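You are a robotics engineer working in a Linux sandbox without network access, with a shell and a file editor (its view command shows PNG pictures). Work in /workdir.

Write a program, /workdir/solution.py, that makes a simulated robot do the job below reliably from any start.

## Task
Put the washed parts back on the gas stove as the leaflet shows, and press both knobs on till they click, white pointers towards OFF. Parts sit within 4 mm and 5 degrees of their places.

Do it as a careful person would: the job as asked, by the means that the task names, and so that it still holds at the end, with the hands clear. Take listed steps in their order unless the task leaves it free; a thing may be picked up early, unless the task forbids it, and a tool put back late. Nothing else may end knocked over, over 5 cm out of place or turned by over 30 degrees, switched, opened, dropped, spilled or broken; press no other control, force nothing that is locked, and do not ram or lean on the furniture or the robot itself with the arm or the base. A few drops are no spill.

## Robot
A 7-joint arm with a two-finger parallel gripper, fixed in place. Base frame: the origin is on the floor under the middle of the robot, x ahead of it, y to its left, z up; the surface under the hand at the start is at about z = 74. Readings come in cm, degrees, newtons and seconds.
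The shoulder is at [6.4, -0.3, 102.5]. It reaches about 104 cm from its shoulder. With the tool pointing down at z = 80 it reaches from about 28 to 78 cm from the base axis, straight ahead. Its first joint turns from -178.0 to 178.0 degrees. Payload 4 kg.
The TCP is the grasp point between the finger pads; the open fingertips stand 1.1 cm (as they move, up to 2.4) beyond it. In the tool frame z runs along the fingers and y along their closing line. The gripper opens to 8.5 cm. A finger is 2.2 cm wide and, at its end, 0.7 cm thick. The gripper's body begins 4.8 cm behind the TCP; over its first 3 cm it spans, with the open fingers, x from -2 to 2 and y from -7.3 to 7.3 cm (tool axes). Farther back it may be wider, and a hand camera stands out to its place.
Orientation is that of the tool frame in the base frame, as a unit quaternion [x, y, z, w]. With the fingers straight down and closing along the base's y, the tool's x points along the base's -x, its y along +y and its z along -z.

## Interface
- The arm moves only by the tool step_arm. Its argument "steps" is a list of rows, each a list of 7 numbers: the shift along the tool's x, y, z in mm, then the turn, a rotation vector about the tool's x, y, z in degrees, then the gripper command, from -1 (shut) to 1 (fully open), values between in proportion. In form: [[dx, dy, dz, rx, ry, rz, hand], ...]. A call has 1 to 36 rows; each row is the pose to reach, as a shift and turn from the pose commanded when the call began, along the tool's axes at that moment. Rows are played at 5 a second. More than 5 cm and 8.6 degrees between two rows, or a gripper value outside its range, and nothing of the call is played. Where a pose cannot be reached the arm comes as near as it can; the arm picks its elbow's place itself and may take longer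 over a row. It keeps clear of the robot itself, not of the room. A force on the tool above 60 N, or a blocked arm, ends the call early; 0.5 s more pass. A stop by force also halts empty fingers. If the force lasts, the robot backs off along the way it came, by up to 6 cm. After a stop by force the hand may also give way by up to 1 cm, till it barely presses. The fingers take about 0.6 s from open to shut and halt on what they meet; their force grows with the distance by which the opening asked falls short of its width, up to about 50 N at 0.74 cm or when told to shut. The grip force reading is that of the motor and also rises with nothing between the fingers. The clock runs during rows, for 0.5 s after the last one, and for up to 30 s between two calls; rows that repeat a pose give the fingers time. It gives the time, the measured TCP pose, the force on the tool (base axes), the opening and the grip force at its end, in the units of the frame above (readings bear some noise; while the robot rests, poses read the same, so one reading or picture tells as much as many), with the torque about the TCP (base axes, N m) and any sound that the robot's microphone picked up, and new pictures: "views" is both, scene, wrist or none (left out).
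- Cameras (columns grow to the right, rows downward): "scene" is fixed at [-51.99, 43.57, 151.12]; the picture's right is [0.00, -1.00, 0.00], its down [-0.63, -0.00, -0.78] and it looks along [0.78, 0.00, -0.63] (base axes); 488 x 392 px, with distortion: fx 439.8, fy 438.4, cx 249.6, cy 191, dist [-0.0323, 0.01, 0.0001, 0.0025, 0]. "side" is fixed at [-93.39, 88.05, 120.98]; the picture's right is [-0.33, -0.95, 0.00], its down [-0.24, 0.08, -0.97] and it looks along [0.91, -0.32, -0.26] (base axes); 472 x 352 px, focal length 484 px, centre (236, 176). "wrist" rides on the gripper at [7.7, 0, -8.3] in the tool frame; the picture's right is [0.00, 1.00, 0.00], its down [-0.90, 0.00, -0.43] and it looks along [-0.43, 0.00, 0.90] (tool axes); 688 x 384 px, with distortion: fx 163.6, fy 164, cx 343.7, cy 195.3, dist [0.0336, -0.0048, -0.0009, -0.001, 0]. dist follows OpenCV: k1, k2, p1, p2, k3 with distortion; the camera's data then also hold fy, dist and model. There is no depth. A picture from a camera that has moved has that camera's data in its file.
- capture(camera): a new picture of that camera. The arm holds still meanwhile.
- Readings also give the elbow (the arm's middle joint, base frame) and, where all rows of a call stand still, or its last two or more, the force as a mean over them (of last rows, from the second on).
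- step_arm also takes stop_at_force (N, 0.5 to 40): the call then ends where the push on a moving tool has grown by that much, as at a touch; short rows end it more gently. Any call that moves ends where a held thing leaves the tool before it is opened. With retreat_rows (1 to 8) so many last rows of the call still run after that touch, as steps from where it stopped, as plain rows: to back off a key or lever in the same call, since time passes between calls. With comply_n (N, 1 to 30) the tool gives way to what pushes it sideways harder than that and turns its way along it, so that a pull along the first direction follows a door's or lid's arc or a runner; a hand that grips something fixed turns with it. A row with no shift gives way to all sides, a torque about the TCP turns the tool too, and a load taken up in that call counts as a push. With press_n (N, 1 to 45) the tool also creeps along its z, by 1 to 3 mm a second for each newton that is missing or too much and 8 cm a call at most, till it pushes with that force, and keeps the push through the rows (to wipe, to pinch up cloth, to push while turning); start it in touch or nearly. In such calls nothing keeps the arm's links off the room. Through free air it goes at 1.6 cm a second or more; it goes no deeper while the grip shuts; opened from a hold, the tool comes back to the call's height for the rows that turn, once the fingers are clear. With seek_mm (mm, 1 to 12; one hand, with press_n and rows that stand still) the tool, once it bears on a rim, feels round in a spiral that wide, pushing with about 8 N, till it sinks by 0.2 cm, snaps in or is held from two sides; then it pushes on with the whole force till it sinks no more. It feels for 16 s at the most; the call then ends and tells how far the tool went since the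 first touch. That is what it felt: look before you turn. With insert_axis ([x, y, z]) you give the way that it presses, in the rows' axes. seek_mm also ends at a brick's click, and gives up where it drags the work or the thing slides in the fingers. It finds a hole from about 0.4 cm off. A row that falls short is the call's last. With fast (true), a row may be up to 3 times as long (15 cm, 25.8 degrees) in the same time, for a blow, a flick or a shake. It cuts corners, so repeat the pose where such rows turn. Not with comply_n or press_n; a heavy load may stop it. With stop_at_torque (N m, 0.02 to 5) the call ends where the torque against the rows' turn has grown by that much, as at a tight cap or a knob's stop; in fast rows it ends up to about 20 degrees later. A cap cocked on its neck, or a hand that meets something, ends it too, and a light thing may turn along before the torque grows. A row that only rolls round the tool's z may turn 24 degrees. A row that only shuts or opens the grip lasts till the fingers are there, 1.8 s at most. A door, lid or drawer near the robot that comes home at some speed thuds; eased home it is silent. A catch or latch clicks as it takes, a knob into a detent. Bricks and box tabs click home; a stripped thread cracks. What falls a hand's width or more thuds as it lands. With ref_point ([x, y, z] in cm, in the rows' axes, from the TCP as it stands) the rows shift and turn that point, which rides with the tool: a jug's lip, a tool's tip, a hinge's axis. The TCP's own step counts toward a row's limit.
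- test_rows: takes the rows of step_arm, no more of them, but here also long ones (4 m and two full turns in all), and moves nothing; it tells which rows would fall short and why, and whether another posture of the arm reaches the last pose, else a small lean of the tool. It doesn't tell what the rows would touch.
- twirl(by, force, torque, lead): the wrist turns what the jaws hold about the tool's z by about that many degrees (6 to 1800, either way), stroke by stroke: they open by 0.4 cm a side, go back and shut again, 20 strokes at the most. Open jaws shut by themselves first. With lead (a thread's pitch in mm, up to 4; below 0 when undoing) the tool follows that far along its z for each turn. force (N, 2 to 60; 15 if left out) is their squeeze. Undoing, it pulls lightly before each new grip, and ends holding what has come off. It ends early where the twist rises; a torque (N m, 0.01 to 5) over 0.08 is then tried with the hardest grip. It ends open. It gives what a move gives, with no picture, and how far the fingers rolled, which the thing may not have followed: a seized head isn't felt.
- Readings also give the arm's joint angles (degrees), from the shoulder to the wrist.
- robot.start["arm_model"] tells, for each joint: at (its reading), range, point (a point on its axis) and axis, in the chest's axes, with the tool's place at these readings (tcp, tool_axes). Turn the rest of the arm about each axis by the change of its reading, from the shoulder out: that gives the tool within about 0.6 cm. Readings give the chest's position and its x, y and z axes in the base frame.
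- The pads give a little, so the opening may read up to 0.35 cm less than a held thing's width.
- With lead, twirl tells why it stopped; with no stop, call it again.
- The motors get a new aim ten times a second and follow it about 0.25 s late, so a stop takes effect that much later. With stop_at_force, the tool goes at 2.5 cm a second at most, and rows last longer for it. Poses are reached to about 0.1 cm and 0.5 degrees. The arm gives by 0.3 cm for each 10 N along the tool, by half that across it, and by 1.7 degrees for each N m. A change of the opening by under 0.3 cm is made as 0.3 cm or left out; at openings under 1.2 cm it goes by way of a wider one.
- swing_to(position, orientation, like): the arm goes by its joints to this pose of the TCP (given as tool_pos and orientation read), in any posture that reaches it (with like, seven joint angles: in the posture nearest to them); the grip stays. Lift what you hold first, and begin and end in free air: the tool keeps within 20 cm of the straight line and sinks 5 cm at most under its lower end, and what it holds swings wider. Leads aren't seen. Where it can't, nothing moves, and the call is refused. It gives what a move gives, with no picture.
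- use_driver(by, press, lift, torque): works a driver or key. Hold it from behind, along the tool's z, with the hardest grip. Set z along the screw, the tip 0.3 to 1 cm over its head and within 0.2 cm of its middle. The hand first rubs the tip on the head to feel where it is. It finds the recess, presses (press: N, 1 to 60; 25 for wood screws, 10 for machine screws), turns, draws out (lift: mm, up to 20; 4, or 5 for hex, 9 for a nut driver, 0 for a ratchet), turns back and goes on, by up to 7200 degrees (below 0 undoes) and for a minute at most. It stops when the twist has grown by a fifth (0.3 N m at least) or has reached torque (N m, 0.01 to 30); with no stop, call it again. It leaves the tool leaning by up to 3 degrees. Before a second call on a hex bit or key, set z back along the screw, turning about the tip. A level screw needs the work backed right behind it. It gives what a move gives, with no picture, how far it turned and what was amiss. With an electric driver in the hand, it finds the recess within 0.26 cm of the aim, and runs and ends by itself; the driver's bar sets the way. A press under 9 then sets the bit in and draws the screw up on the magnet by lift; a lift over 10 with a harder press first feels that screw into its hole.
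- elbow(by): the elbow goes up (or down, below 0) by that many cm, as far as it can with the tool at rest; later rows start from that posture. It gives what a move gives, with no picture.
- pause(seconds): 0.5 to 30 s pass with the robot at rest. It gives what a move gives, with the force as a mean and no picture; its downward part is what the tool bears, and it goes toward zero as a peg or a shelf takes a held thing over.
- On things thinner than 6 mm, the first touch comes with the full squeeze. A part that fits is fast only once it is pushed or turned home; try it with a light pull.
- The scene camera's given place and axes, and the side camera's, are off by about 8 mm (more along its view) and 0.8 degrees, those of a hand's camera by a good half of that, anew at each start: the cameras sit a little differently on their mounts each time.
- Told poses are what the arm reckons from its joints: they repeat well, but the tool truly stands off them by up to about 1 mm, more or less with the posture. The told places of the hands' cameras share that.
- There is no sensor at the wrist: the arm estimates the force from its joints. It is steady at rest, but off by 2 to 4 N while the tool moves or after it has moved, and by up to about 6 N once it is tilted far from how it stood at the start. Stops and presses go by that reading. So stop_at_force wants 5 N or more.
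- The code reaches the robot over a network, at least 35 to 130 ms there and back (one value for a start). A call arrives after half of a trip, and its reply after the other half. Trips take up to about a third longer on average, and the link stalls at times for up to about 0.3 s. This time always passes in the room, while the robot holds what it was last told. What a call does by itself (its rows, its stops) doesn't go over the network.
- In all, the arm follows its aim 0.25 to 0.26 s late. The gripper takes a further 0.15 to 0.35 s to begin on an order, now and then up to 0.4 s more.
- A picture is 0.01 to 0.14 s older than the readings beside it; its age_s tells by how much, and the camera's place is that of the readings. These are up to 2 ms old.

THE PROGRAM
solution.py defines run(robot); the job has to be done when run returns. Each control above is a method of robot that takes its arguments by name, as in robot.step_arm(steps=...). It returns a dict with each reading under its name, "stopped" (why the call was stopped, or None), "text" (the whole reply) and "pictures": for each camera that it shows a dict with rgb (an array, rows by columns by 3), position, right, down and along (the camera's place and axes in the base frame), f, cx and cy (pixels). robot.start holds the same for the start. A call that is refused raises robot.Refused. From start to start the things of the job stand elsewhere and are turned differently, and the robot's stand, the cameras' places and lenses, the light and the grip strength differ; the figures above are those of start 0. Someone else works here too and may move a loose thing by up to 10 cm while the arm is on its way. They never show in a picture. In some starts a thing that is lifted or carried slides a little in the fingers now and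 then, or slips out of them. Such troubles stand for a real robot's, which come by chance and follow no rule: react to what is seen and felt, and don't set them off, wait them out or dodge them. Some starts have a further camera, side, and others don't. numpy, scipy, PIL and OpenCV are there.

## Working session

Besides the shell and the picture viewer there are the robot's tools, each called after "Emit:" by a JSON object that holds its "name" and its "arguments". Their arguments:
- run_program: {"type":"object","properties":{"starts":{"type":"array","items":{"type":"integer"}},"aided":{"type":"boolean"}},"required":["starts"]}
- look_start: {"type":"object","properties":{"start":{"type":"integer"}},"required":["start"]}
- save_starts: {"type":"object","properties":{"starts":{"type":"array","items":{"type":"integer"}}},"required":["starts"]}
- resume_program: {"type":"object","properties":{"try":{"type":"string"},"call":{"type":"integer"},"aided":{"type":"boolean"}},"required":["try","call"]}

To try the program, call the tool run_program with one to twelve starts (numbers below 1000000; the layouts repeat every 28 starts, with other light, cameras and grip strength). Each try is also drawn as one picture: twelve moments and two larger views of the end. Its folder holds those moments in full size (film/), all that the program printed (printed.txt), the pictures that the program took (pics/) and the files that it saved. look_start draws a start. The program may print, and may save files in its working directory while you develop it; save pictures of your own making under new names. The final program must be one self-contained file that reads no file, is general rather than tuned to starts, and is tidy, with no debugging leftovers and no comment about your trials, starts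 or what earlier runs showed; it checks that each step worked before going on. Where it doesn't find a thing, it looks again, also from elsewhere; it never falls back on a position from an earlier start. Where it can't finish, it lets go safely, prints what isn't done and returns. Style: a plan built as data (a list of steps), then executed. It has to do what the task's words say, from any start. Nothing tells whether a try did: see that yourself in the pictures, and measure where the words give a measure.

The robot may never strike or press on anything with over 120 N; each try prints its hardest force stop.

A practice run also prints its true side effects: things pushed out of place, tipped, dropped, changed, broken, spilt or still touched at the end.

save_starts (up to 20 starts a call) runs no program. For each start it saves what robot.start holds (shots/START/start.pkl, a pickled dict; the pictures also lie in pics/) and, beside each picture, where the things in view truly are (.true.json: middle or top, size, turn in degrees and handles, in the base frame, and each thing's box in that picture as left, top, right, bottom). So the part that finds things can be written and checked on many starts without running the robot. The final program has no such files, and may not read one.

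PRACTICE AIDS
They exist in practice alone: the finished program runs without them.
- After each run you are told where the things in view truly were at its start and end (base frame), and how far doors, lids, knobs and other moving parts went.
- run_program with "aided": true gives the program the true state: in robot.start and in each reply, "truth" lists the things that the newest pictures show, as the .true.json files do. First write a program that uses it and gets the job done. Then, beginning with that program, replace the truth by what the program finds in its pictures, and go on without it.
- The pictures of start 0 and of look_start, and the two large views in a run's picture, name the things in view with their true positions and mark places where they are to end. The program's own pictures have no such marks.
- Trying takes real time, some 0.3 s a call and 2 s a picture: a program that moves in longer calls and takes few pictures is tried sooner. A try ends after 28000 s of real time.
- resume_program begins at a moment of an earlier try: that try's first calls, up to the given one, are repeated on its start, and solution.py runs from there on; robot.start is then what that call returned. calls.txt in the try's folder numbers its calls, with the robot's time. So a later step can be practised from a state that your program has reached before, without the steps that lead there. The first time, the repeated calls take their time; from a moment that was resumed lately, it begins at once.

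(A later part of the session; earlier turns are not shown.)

View /workdir/pics/m0.png

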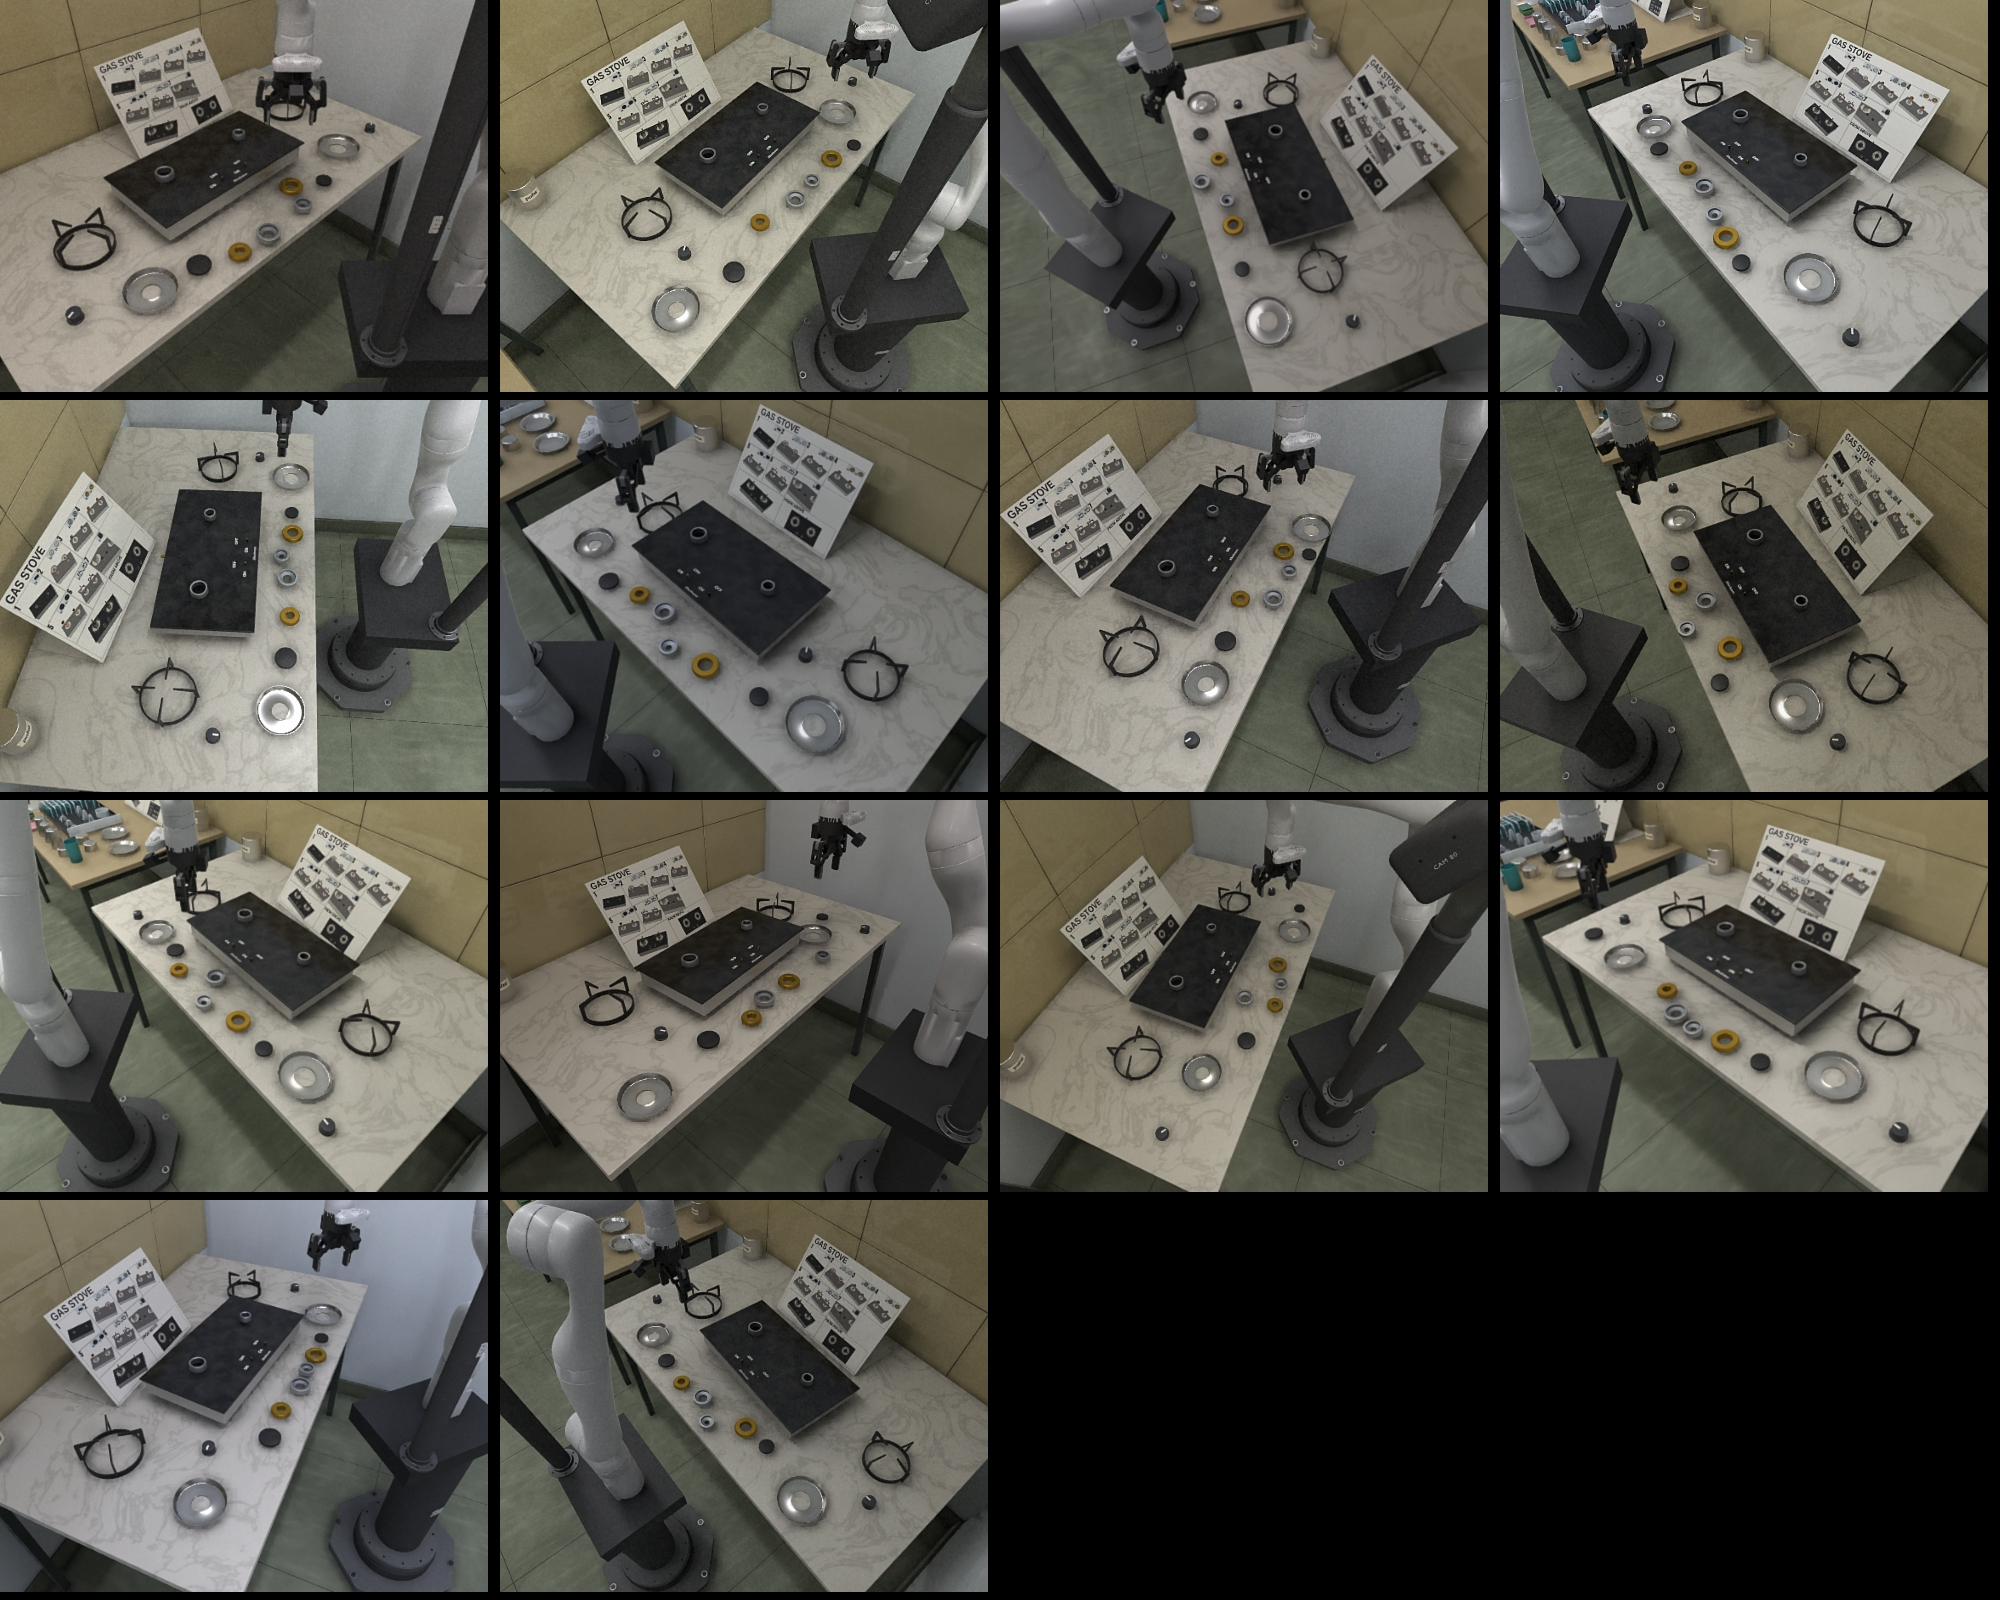

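View /workdir/pics/m1.png

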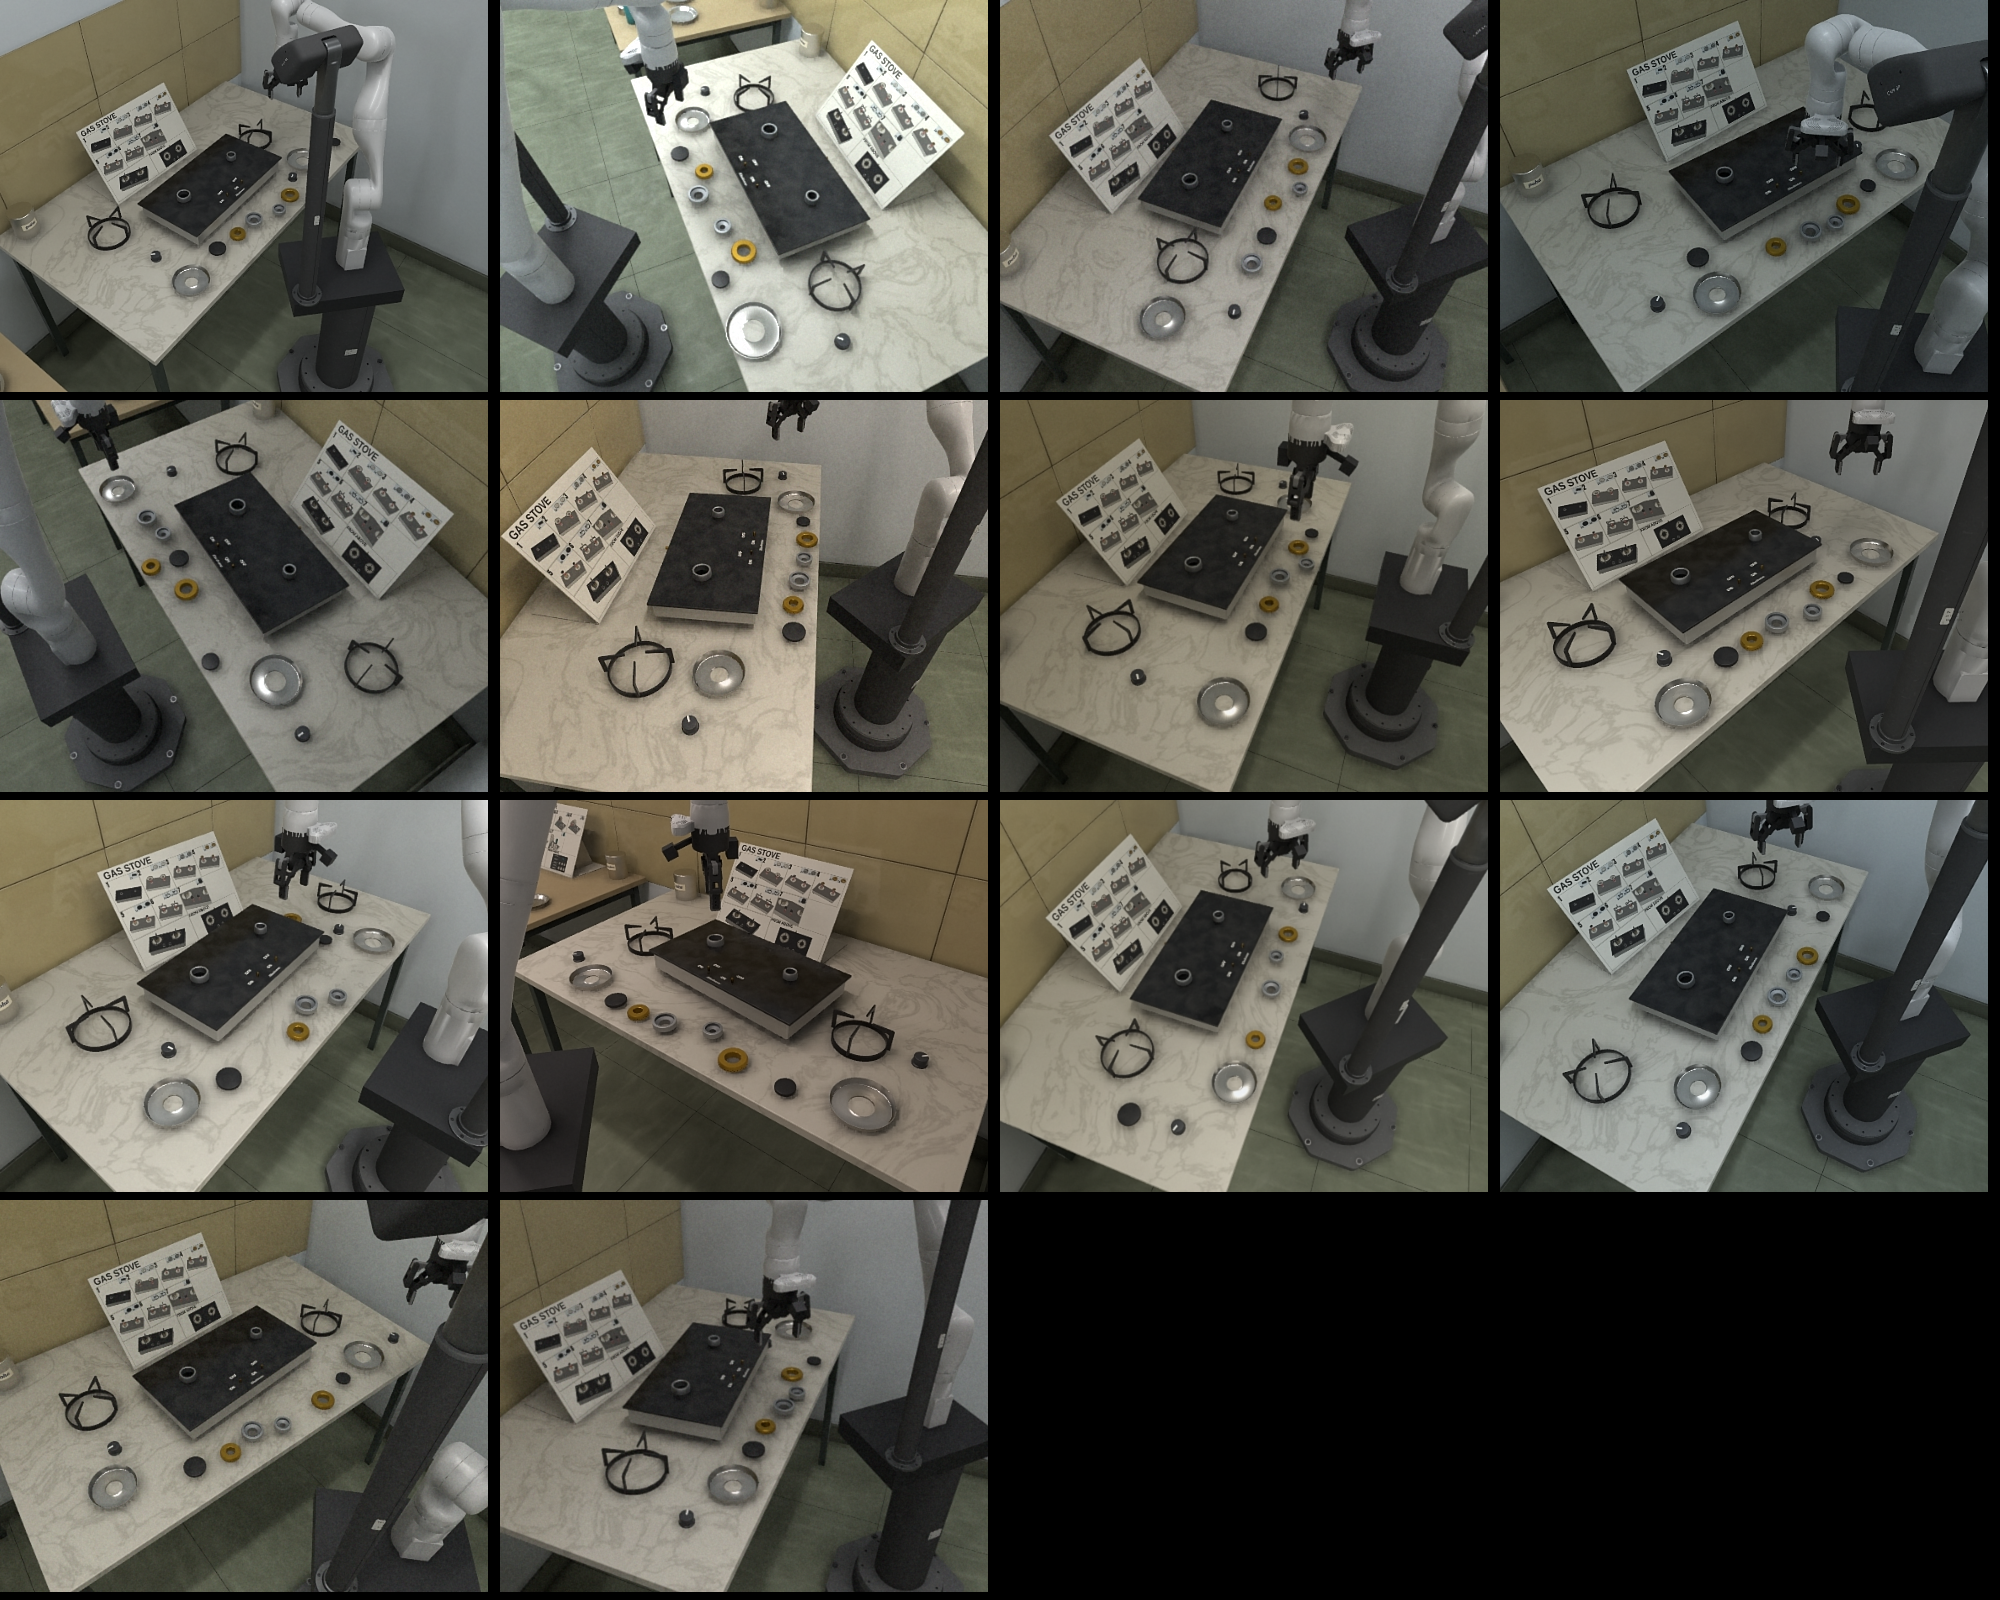

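```bash
cd /workdir; cat > /tmp/t.py <<'E'
import json,numpy as np,collections
import cv2
R=collections.defaultdict(list)
img=np.full((900,1400,3),255,np.uint8)
col={'tray':(128,128,128),'cup':(255,0,0),'ring':(0,180,255),'cap':(0,0,0),'support':(0,0,255),'knob':(0,160,0)}
for s in range(28):
    T={}
    for c in ['scene','side','wrist']:
        t=json.load(open(f'shots/{s}/pics/000_{c}.true.json'))['things']
        for x in t: T[(x['name'],tuple(x['centre']))]=x
    t=list(T.values())
    st=[x for x in t if x['name']=='gas stove'][0]
    a=np.radians(st['yaw']);M=np.array([[np.cos(a),np.sin(a)],[-np.sin(a),np.cos(a)]])
    b=M@(-np.array(st['centre'][:2]))
    cv2.circle(img,(int(700+b[0]*8),int(250-b[1]*8)),4,(255,0,255),-1)
    for x in t:
        p=M@(np.array(x['centre'][:2])-st['centre'][:2])
        R[x['name']].append([*p,np.hypot(x['centre'][0]-6,x['centre'][1]),x['tilt'],*x['size'],np.degrees(np.arctan2(x['centre'][1],x['centre'][0]-6))])
        k=x['name'].split()[-1]
        if k in col: cv2.circle(img,(int(700+p[0]*8),int(250-p[1]*8)),int(x['size'][0]*4),col[k],1)
        elif k!='stove': print(s,x)
    # nearest gaps
    P=[x for x in t if x['name'].split()[-1] in col]
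    g=[(np.hypot(*(np.array(x['centre'][:2])-y['centre'][:2]))-x['size'][0]/2-y['size'][0]/2,x['name'],y['name']) for i,x in enumerate(P) for y in P[:i]]
    gs=[]
    for x in P:
        p=M@(np.array(x['centre'][:2])-st['centre'][:2])
        gs.append((np.linalg.norm(np.maximum(abs(p)-[25,14.5],0))-x['size'][0]/2,x['name']))
    print(s,len(P),'%.1f %s/%s'%min(g),'| stove gap %.1f %s'%min(gs))
cv2.rectangle(img,(500,250-116),(900,250+116),(0,0,0),2)
cv2.imwrite('pics/a.png',img)
np.set_printoptions(precision=1,suppress=True,linewidth=200)
for k,v in R.items():
    v=np.array(v);print(k,len(v),v.min(0),v.max(0))
E
python3 /tmp/t.py
```

```text
0 12 3.1 small brass burner ring/large burner cup | stove gap 2.1 large brass burner ring
1 12 3.5 small burner cup/large burner cup | stove gap 4.4 large drip tray
2 12 3.2 small burner cup/large brass burner ring | stove gap 2.4 small pan support
3 12 2.1 small burner cup/large brass burner ring | stove gap 4.5 small brass burner ring
4 12 2.8 small burner cup/large burner cup | stove gap 4.6 small burner cup
5 12 3.9 small brass burner ring/large burner cup | stove gap 1.9 large pan support
6 12 2.5 small burner cap/large brass burner ring | stove gap 2.5 small brass burner ring
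7 12 3.2 small brass burner ring/large burner cap | stove gap 2.1 large brass burner ring
8 12 3.4 small burner cap/large drip tray | stove gap 1.9 large burner cup
9 12 2.7 small brass burner ring/large burner cup | stove gap 2.0 large drip tray
10 12 3.4 small burner cup/large brass burner ring | stove gap 2.9 large burner cup
11 12 2.0 small burner cup/large burner cup | stove gap 5.1 small drip tray
12 12 2.3 small burner cup/large burner cup | stove gap 4.6 small burner cap
13 12 3.1 small burner cap/large brass burner ring | stove gap 3.5 small burner cap
14 12 2.4 small brass burner ring/large burner cup | stove gap 1.9 large burner cap
15 12 3.4 small brass burner ring/large burner cup | stove gap 2.6 large brass burner ring
16 12 4.1 small drip tray/large pan support | stove gap 2.1 large pan support
17 12 2.2 small burner cup/large burner cup | stove gap 4.2 large burner cap
18 12 2.8 small brass burner ring/large burner cap | stove gap 3.2 large burner cap
19 12 2.9 small burner cap/large drip tray | stove gap 5.4 large drip tray
20 12 3.6 small burner cup/large brass burner ring | stove gap 3.6 large burner cup
21 12 2.1 small brass burner ring/large burner cap | stove gap 2.9 stove knob
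22 {'name': 'leaflet', 'centre': [91.6, 3.2, 87.3], 'size': [42.0, 19.3, 26.5], 'yaw': -96.0, 'tilt': 0, 'foot_top_z': [74.0, 100.5], 'box': [263, 265, 440, 361]}
22 12 3.6 stove knob/large drip tray | stove gap 3.0 small burner cap
23 12 3.0 small brass burner ring/large burner cup | stove gap 3.5 small pan support
24 12 2.9 stove knob/large drip tray | stove gap 2.4 small burner cap
25 12 3.1 small brass burner ring/large burner cap | stove gap 5.0 small brass burner ring
26 12 2.8 small brass burner ring/large burner cup | stove gap 3.7 large burner cap
27 12 2.6 small burner cup/large burner cup | stove gap 3.3 stove knob
gas stove 28 [ 0.   0.  55.8  0.  50.  29.1  9.6 -0.8] [ 0.   0.  69.3  0.  50.  29.1  9.6 56.9]
large drip tray 28 [ 26.  -28.6  39.    0.   13.2  13.2   1.6 -50.3] [ 48.6 -12.3  65.3   0.   13.2  13.2   1.6  24.1]
large burner cup 28 [-30.2 -28.6  31.4   0.    6.    6.    2.4   8.9] [  0.3 -19.4  54.2   0.    6.    6.    2.4  82. ]
large brass burner ring 28 [ -0.6 -28.7  31.2   0.    6.8   6.8   1.8 -22.2] [33.8  2.3 64.7  0.   6.8  6.8  1.8 45.1]
large burner cap 28 [-52.6 -30.5  37.1   0.    5.8   5.8   1.6  17.1] [-11.3  -1.6  75.4   0.    5.8   5.8   1.6  94.9]
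large pan support 28 [-44.6  -7.5  69.2   0.   16.   16.    6.8  27.8] [-34.9  15.7  91.6   0.   16.   16.    6.8  86.3]
small drip tray 28 [-52.8 -28.8  48.1   0.   12.   12.    1.6  51.8] [-33.6  -7.1  81.1   0.   12.   12.    1.6  95.6]
small burner cup 28 [-21.6 -30.3  28.4   0.    4.8   4.8   2.4 -22.3] [ 21.9 -20.7  46.5   0.    4.8   4.8   2.4  57.2]
small brass burner ring 28 [-21.8 -30.9  29.9   0.    5.6   5.6   1.8  24.7] [ -4.7 -19.8  51.    0.    5.6   5.6   1.8  80.8]
small burner cap 28 [ 15.8 -32.   33.1   0.    4.6   4.6   1.6 -39.3] [53.  -7.4 72.5  0.   4.6  4.6  1.6 41.4]
small pan support 28 [ 34.8  -3.9  65.9   0.   14.8  14.8   6.8 -39.6] [54.1 16.3 86.2  0.  14.8 14.8  6.8 27.4]
stove knob 56 [-55.7 -27.7  43.2   0.    3.5   3.5   2.2 -53.7] [ 55.3   2.2  83.    0.    3.5   3.5   2.2 104. ]
leaflet 1 [ 6.7 28.5 85.7  0.  42.  19.3 26.5  2.1] [ 6.7 28.5 85.7  0.  42.  19.3 26.5  2.1]
```

View /workdir/pics/a.png

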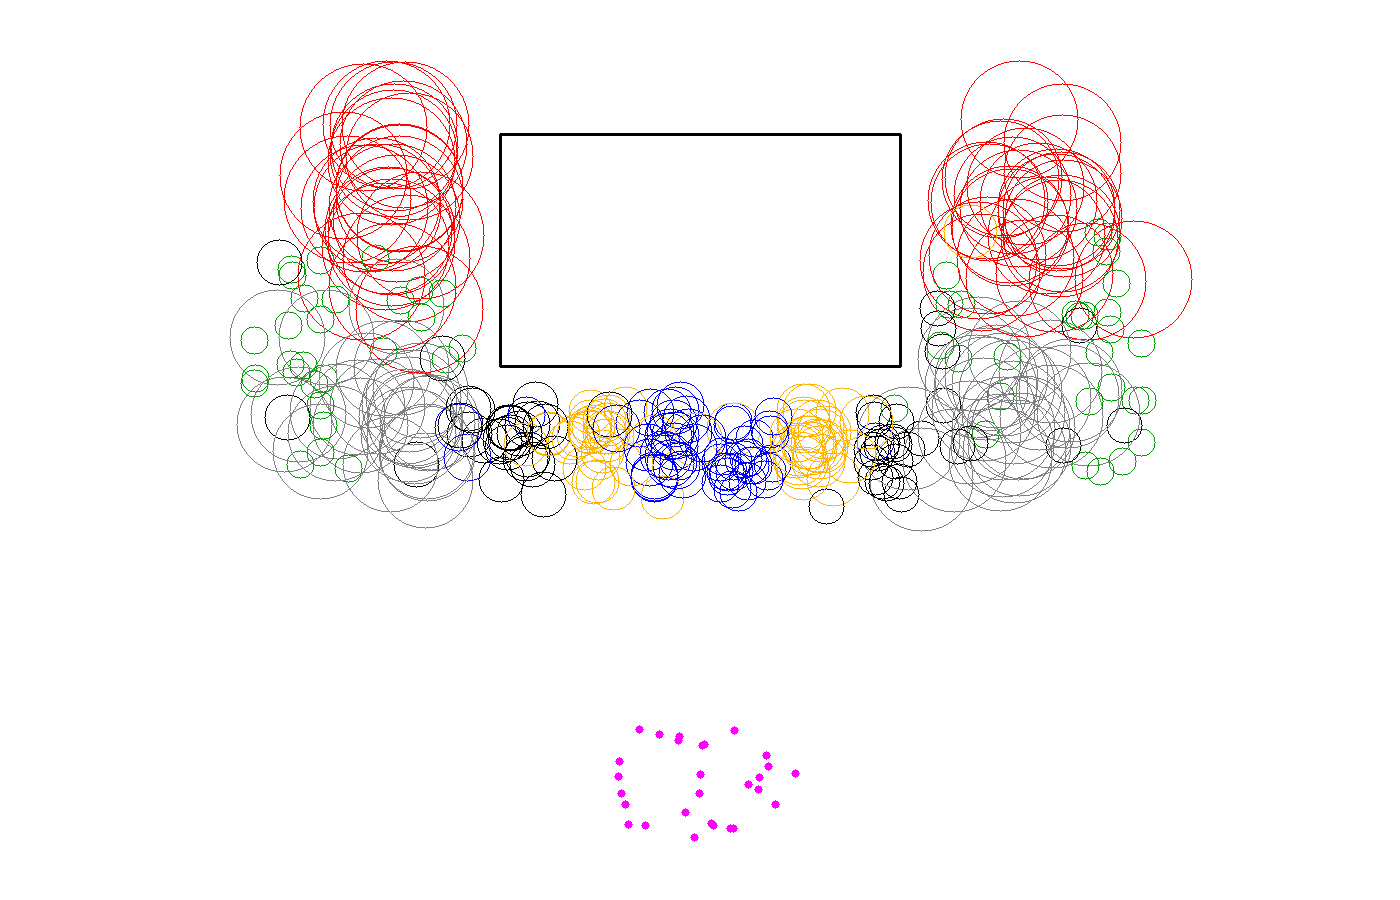

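```bash
mkdir -p /workdir/dev; cd /workdir; cat > dev/base0.py <<'E'
import numpy as np, cv2, pickle
from scipy.spatial.transform import Rotation as Rot

def unit(v):
    v=np.asarray(v,float); return v/np.linalg.norm(v)

class Arm:
    def __init__(s,robot):
        s.robot=robot; s.last=robot.start; s.sync(); s.hand=1.0; s.n=0
    def sync(s):
        s.p=np.array(s.last['tool_pos'],float); s.R=Rot.from_quat(s.last['orientation']).as_matrix()
    def move(s,p,R=None,hand=None,step=4.0,ang=8.0,views='none',**kw):
        R=s.R if R is None else R
        if hand is not None: s.hand=hand
        p=np.asarray(p,float)
        while True:
            d=s.R.T@(p-s.p); w=Rot.from_matrix(s.R.T@R).as_rotvec()
            n=max(1,int(np.ceil(max(np.linalg.norm(d)/step,np.degrees(np.linalg.norm(w))/ang))))
            m=min(n,36)
            rows=[[*(10*d*i/n),*np.degrees(w*i/n),s.hand] for i in range(1,m+1)]
            rows=[[float(x) for x in r] for r in rows]
            s.last=s.robot.step_arm(steps=rows,views=views,**kw)
            s.p=s.p+s.R@d*m/n; s.R=s.R@Rot.from_rotvec(w*m/n).as_matrix()
            err=np.linalg.norm(s.p-s.last['tool_pos'])
            if s.last['stopped'] or err>1:
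                print('stop',s.last['stopped'],err,s.last['text']); s.sync(); return False
            if m==n: return True
    def shot(s,name,cam='wrist'):
        r=s.robot.capture(camera=cam)
        pic=r['pictures'][cam]
        pickle.dump(dict(pic=pic,pos=s.last['tool_pos'],q=s.last['orientation'],truth=r.get('truth'),w=s.last['gripper_width']),open(f'{name}.pkl','wb'))
        return pic
def frame(z,x):
    z=unit(z); x=np.asarray(x,float); x=unit(x-z*(x@z)); return np.stack([x,np.cross(z,x),z],1)
CAM_P=np.array([7.7,0,-8.3]); CAM_R=np.stack([[0,1,0],[-0.9027,0,-0.4303],[-0.4303,0,0.9027]],1)
def cam_pose(eye,target,down):
    z=unit(np.array(target)-eye); d=np.array(down,float); d=unit(d-z*(d@z))
    C=np.stack([np.cross(d,z),d,z],1); R=C@CAM_R.T
    return np.array(eye)-R@CAM_P,R
E
cat dev/base0.py > solution.py; cat >> solution.py <<'E'
def run(robot):
    a=Arm(robot)
    print(robot.start['truth'])
    T={t['name']:t for t in robot.start['truth']}
    st=T['gas stove']; y=np.radians(st['yaw'])
    S=np.array([[np.cos(y),-np.sin(y),0],[np.sin(y),np.cos(y),0],[0,0,1]]); c=np.array([*st['centre'][:2],0])
    W=lambda *p: S@np.array(p,float)+c
    # leaflet
    n=S@unit([0,-26.5,15]); up=S@unit([0,15,26.5]); rt=S@np.array([1.,0,0])
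    L=W(6.7,27,87.3)
    for i,(u,v,d) in enumerate([(0,0,26),(-12,6,18),(0,6,18),(12,6,18),(10,-2,20),(-10,-2,20)]):
        t=L+rt*u+up*v
        p,R=cam_pose(t+n*d,t,up)
        print(p,R[:,2])
        a.move(p,R); print(a.last['text'])
        a.shot(f'leaf{i}')
    p,R=cam_pose(W(0,-5,112),W(0,-5,80),S@[0,1,0]); a.move(p,R); a.shot('top')
    for i,x in enumerate([-12,12,0]):
        p,R=cam_pose(W(x,-3,100),W(x,-3,80),S@[0,1,0]); a.move(p,R); a.shot(f'top{i}')
E
```

```text
(no output)
```

Emit:
{"name": "run_program", "arguments": {"starts": [22], "aided": true}}

```text
start 22: the program ran to its end; ended at 19 s after 20 calls; force stops 0; side effects: none; picture: runs/004_start22/film.png
truly, at the start (base frame, cm): gas stove middle [63.0, 9.4, 78.8], turned -89.0 degrees; large drip tray middle [38.5, -30.3, 74.8], turned -89.0 degrees; large burner cup middle [39.4, 8.7, 75.2], turned -106.0 degrees; large brass burner ring middle [65.9, -24.4, 74.9], turned 93.0 degrees; large burner cap middle [40.5, 38.9, 74.8], turned -157.0 degrees; large pan support middle [75.5, 46.7, 77.4], turned 82.0 degrees; small drip tray middle [46.0, 50.8, 74.8], turned -176.0 degrees; small burner cup middle [34.4, 0.8, 75.2], turned -89.0 degrees; small brass burner ring middle [36.1, 17.5, 74.9], turned 13.0 degrees; small burner cap middle [50.9, -21.1, 74.8], turned -177.0 degrees; small pan support middle [60.2, -44.8, 77.4], turned -82.0 degrees; stove knob middle [57.0, 41.5, 75.1], turned 98.0 degrees; stove knob middle [50.4, -29.3, 75.1], turned -163.0 degrees; leaflet middle [91.6, 3.2, 87.3], turned -96.0 degrees
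truly, at the end (base frame, cm): gas stove middle [63.0, 9.4, 78.8], turned -89.0 degrees; large drip tray middle [38.5, -30.3, 74.8], turned -89.0 degrees; large burner cup middle [39.4, 8.7, 75.2], turned -106.0 degrees; large brass burner ring middle [65.9, -24.4, 74.9], turned 93.0 degrees; large burner cap middle [40.5, 38.9, 74.8], turned -157.0 degrees; large pan support middle [75.5, 46.7, 77.4], turned 82.0 degrees; small drip tray middle [46.0, 50.8, 74.8], turned -176.0 degrees; small burner cup middle [34.4, 0.8, 75.2], turned -89.0 degrees; small brass burner ring middle [36.1, 17.5, 74.9], turned 13.0 degrees; small burner cap middle [50.9, -21.1, 74.8], turned -177.0 degrees; small pan support middle [60.2, -44.8, 77.4], turned -82.0 degrees; stove knob middle [57.0, 41.5, 75.1], turned 98.0 degrees; stove knob middle [50.4, -29.3, 75.1], turned -163.0 degrees; leaflet middle [91.6, 3.2, 87.3], turned -96.0 degrees
 -0.5]
ft_torque: [-0.09, -0.47, 0.05]
gripper_width: 8.53
grasp_force: 0.1
joint angles: [-21.3, 61.5, -51.8, 38.7, 48.7, 57.1, 171.3]
elbow: [39.91, -14.1, 123.0]
joints allow a turn about the tool's z of: [360.0, 0.0]
chest position: [0.01, -0.01, 102.49]
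chest axes: [[1.0, 0.0, 0.0], [0.0, 1.0, 0.0], [0.0, 0.0, 1.0]]
[82.96651365 -6.95402709 93.02943124] [ 0.57352848  0.01001098 -0.81913994]
time: 9.6
tool_pos: [82.96, -7.02, 93.04]
orientation: [-0.007, 0.953, 0.002, 0.302]
force: [-0.7, 0.2, -0.1]
ft_torque: [0.07, -0.22, 0.16]
gripper_width: 8.53
grasp_force: 0.0
joint angles: [-27.9, 56.2, -49.0, 65.4, 54.9, 41.7, 155.5]
elbow: [36.32, -16.89, 126.3]
joints allow a turn about the tool's z of: [360.0, -20.0]
chest position: [0.01, -0.01, 102.49]
chest axes: [[1.0, 0.0, 0.0], [0.0, 1.0, 0.0], [0.0, 0.0, 1.0]]
[82.61746552 13.04292682 93.02943124] [ 0.57352848  0.01001098 -0.81913994]
time: 11.2
tool_pos: [82.66, 12.89, 92.96]
orientation: [-0.006, 0.953, 0.0, 0.302]
force: [-2.5, -1.0, -1.2]
ft_torque: [0.0, -0.35, 0.38]
gripper_width: 8.53
grasp_force: 0.0
joint angles: [-5.1, 54.2, -39.9, 63.8, 58.5, 44.5, 134.9]
elbow: [39.7, -3.7, 127.4]
joints allow a turn about the tool's z of: [360.0, -40.0]
chest position: [0.01, -0.01, 102.49]
chest axes: [[1.0, 0.0, 0.0], [0.0, 1.0, 0.0], [0.0, 0.0, 1.0]]
stop None 3.7128478624498054 time: 14.6
tool_pos: [64.76, 9.92, 99.76]
orientation: [-0.01, 0.992, -0.001, -0.13]
force: [-0.2, 1.2, -2.6]
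ft_torque: [-0.1, -0.2, 0.26]
gripper_width: 8.53
grasp_force: 0.2
joint angles: [7.8, 61.2, -4.7, 16.4, 1.8, 117.3, 171.2]
elbow: [42.61, 4.49, 122.79]
out of reach, approached as far as the arm can: row 7 (row 7: joint 6 at its end (1 is at the shoulder); short by 0.8 cm and 3.0 degrees)
joints allow a turn about the tool's z of: [350.0, 0.0]
chest position: [0.01, -0.01, 102.49]
chest axes: [[1.0, 0.0, 0.0], [0.0, 1.0, 0.0], [0.0, 0.0, 1.0]]
stop None 9.72443689344238 time: 15.6
tool_pos: [64.01, 14.19, 95.66]
orientation: [-0.009, 0.987, 0.0, -0.16]
force: [-0.5, 0.9, 0.2]
ft_torque: [-0.15, -0.22, 0.17]
gripper_width: 8.53
grasp_force: 0.1
joint angles: [11.2, 65.7, -5.4, 15.2, 0.7, 117.3, 167.1]
elbow: [43.7, 6.9, 119.9]
out of reach, approached as far as the arm can: row 2 (row 2: joint 6 at its end (1 is at the shoulder); short by 1.9 cm and 2.0 degrees)
joints allow a turn about the tool's z of: [340.0, -10.0]
chest position: [0.01, -0.01, 102.49]
chest axes: [[1.0, 0.0, 0.0], [0.0, 1.0, 0.0], [0.0, 0.0, 1.0]]
```

```bash
cd /workdir; ls runs/004_start22 runs/004_start22/pics; cat runs/004_start22/calls.txt | head -30; python3 -c "
from PIL import Image
import pickle
W=Image.new('RGB',(2*1032,3*576))
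for i in range(6):
    im=Image.fromarray(pickle.load(open(f'runs/004_start22/leaf{i}.pkl','rb'))['pic']['rgb']).rotate(180).resize((1032,576),Image.LANCZOS)
    W.paste(im,((i%2)*1032,(i//2)*576))
W.save('pics/a.png')
"
```

```text
runs/004_start22:
calls.txt
film
film.png
leaf0.pkl
leaf1.pkl
leaf2.pkl
leaf3.pkl
leaf4.pkl
leaf5.pkl
pics
printed.txt
solution.py
top.pkl
top0.pkl
top1.pkl
top2.pkl

runs/004_start22/pics:
000_scene.json
000_scene.png
000_side.json
000_side.png
000_wrist.json
000_wrist.png
002_wrist.json
002_wrist.png
004_wrist.json
004_wrist.png
007_wrist.json
007_wrist.png
009_wrist.json
009_wrist.png
011_wrist.json
011_wrist.png
014_wrist.json
014_wrist.png
016_wrist.json
016_wrist.png
018_wrist.json
018_wrist.png
021_wrist.json
021_wrist.png
023_wrist.json
023_wrist.png
1 1.9 s step_arm
2 2.0 s capture
3 4.1 s step_arm
4 4.2 s capture
5 5.5 s step_arm
6 5.5 s capture
7 7.7 s step_arm
8 7.7 s capture
9 9.6 s step_arm
10 9.6 s capture
11 11.2 s step_arm
12 11.2 s capture
13 14.6 s step_arm
14 14.7 s capture
15 15.6 s step_arm
16 15.7 s capture
17 17.4 s step_arm
18 17.4 s capture
19 19.0 s step_arm
20 19.0 s capture
```

View /workdir/pics/a.png

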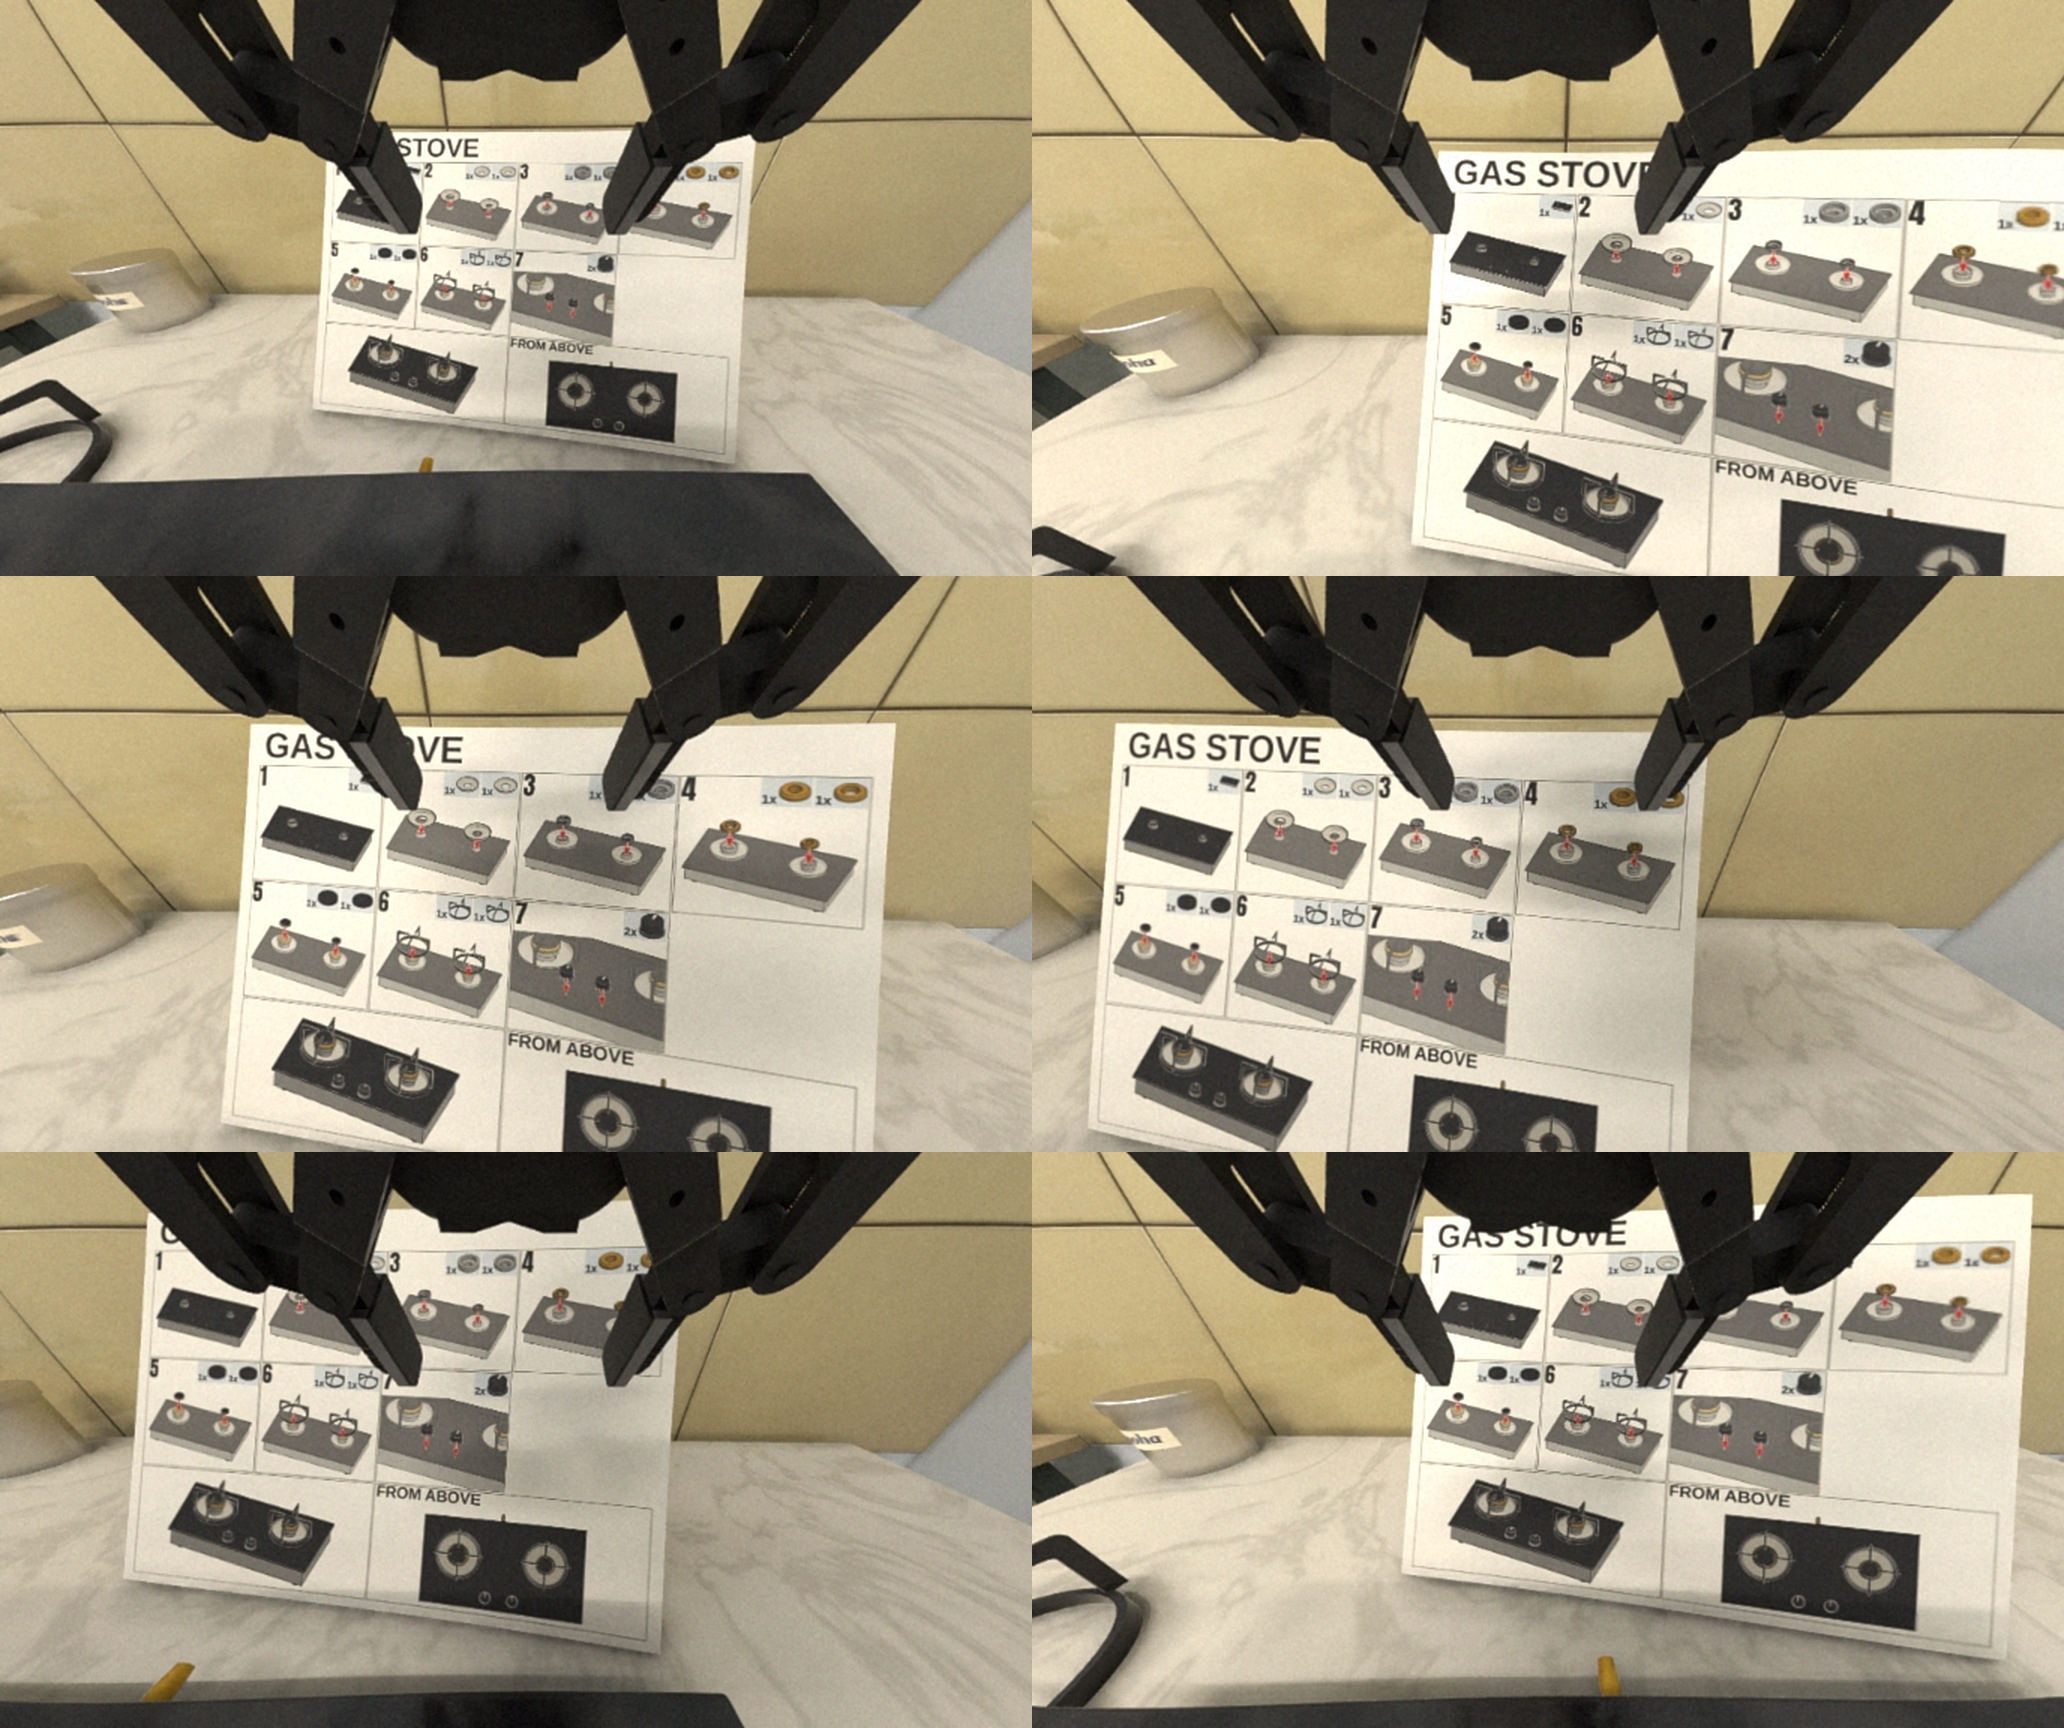

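```bash
cd /workdir; python3 -c "
from PIL import Image
import pickle
L=lambda n:Image.fromarray(pickle.load(open(f'runs/004_start22/{n}.pkl','rb'))['pic']['rgb']).rotate(180)
W=Image.new('RGB',(1600,1200))
W.paste(L('leaf5').crop((440,220,620,330)).resize((800,490),Image.LANCZOS),(0,0))
W.paste(L('leaf1').crop((270,270,450,380)).resize((800,490),Image.LANCZOS),(800,0))
W.paste(L('top1').crop((150,100,500,384)).resize((800,650),Image.LANCZOS),(0,500))
W.paste(L('top2').crop((170,100,520,384)).resize((800,650),Image.LANCZOS),(800,500))
W.save('pics/a.png')
"
```

```text
(no output)
```

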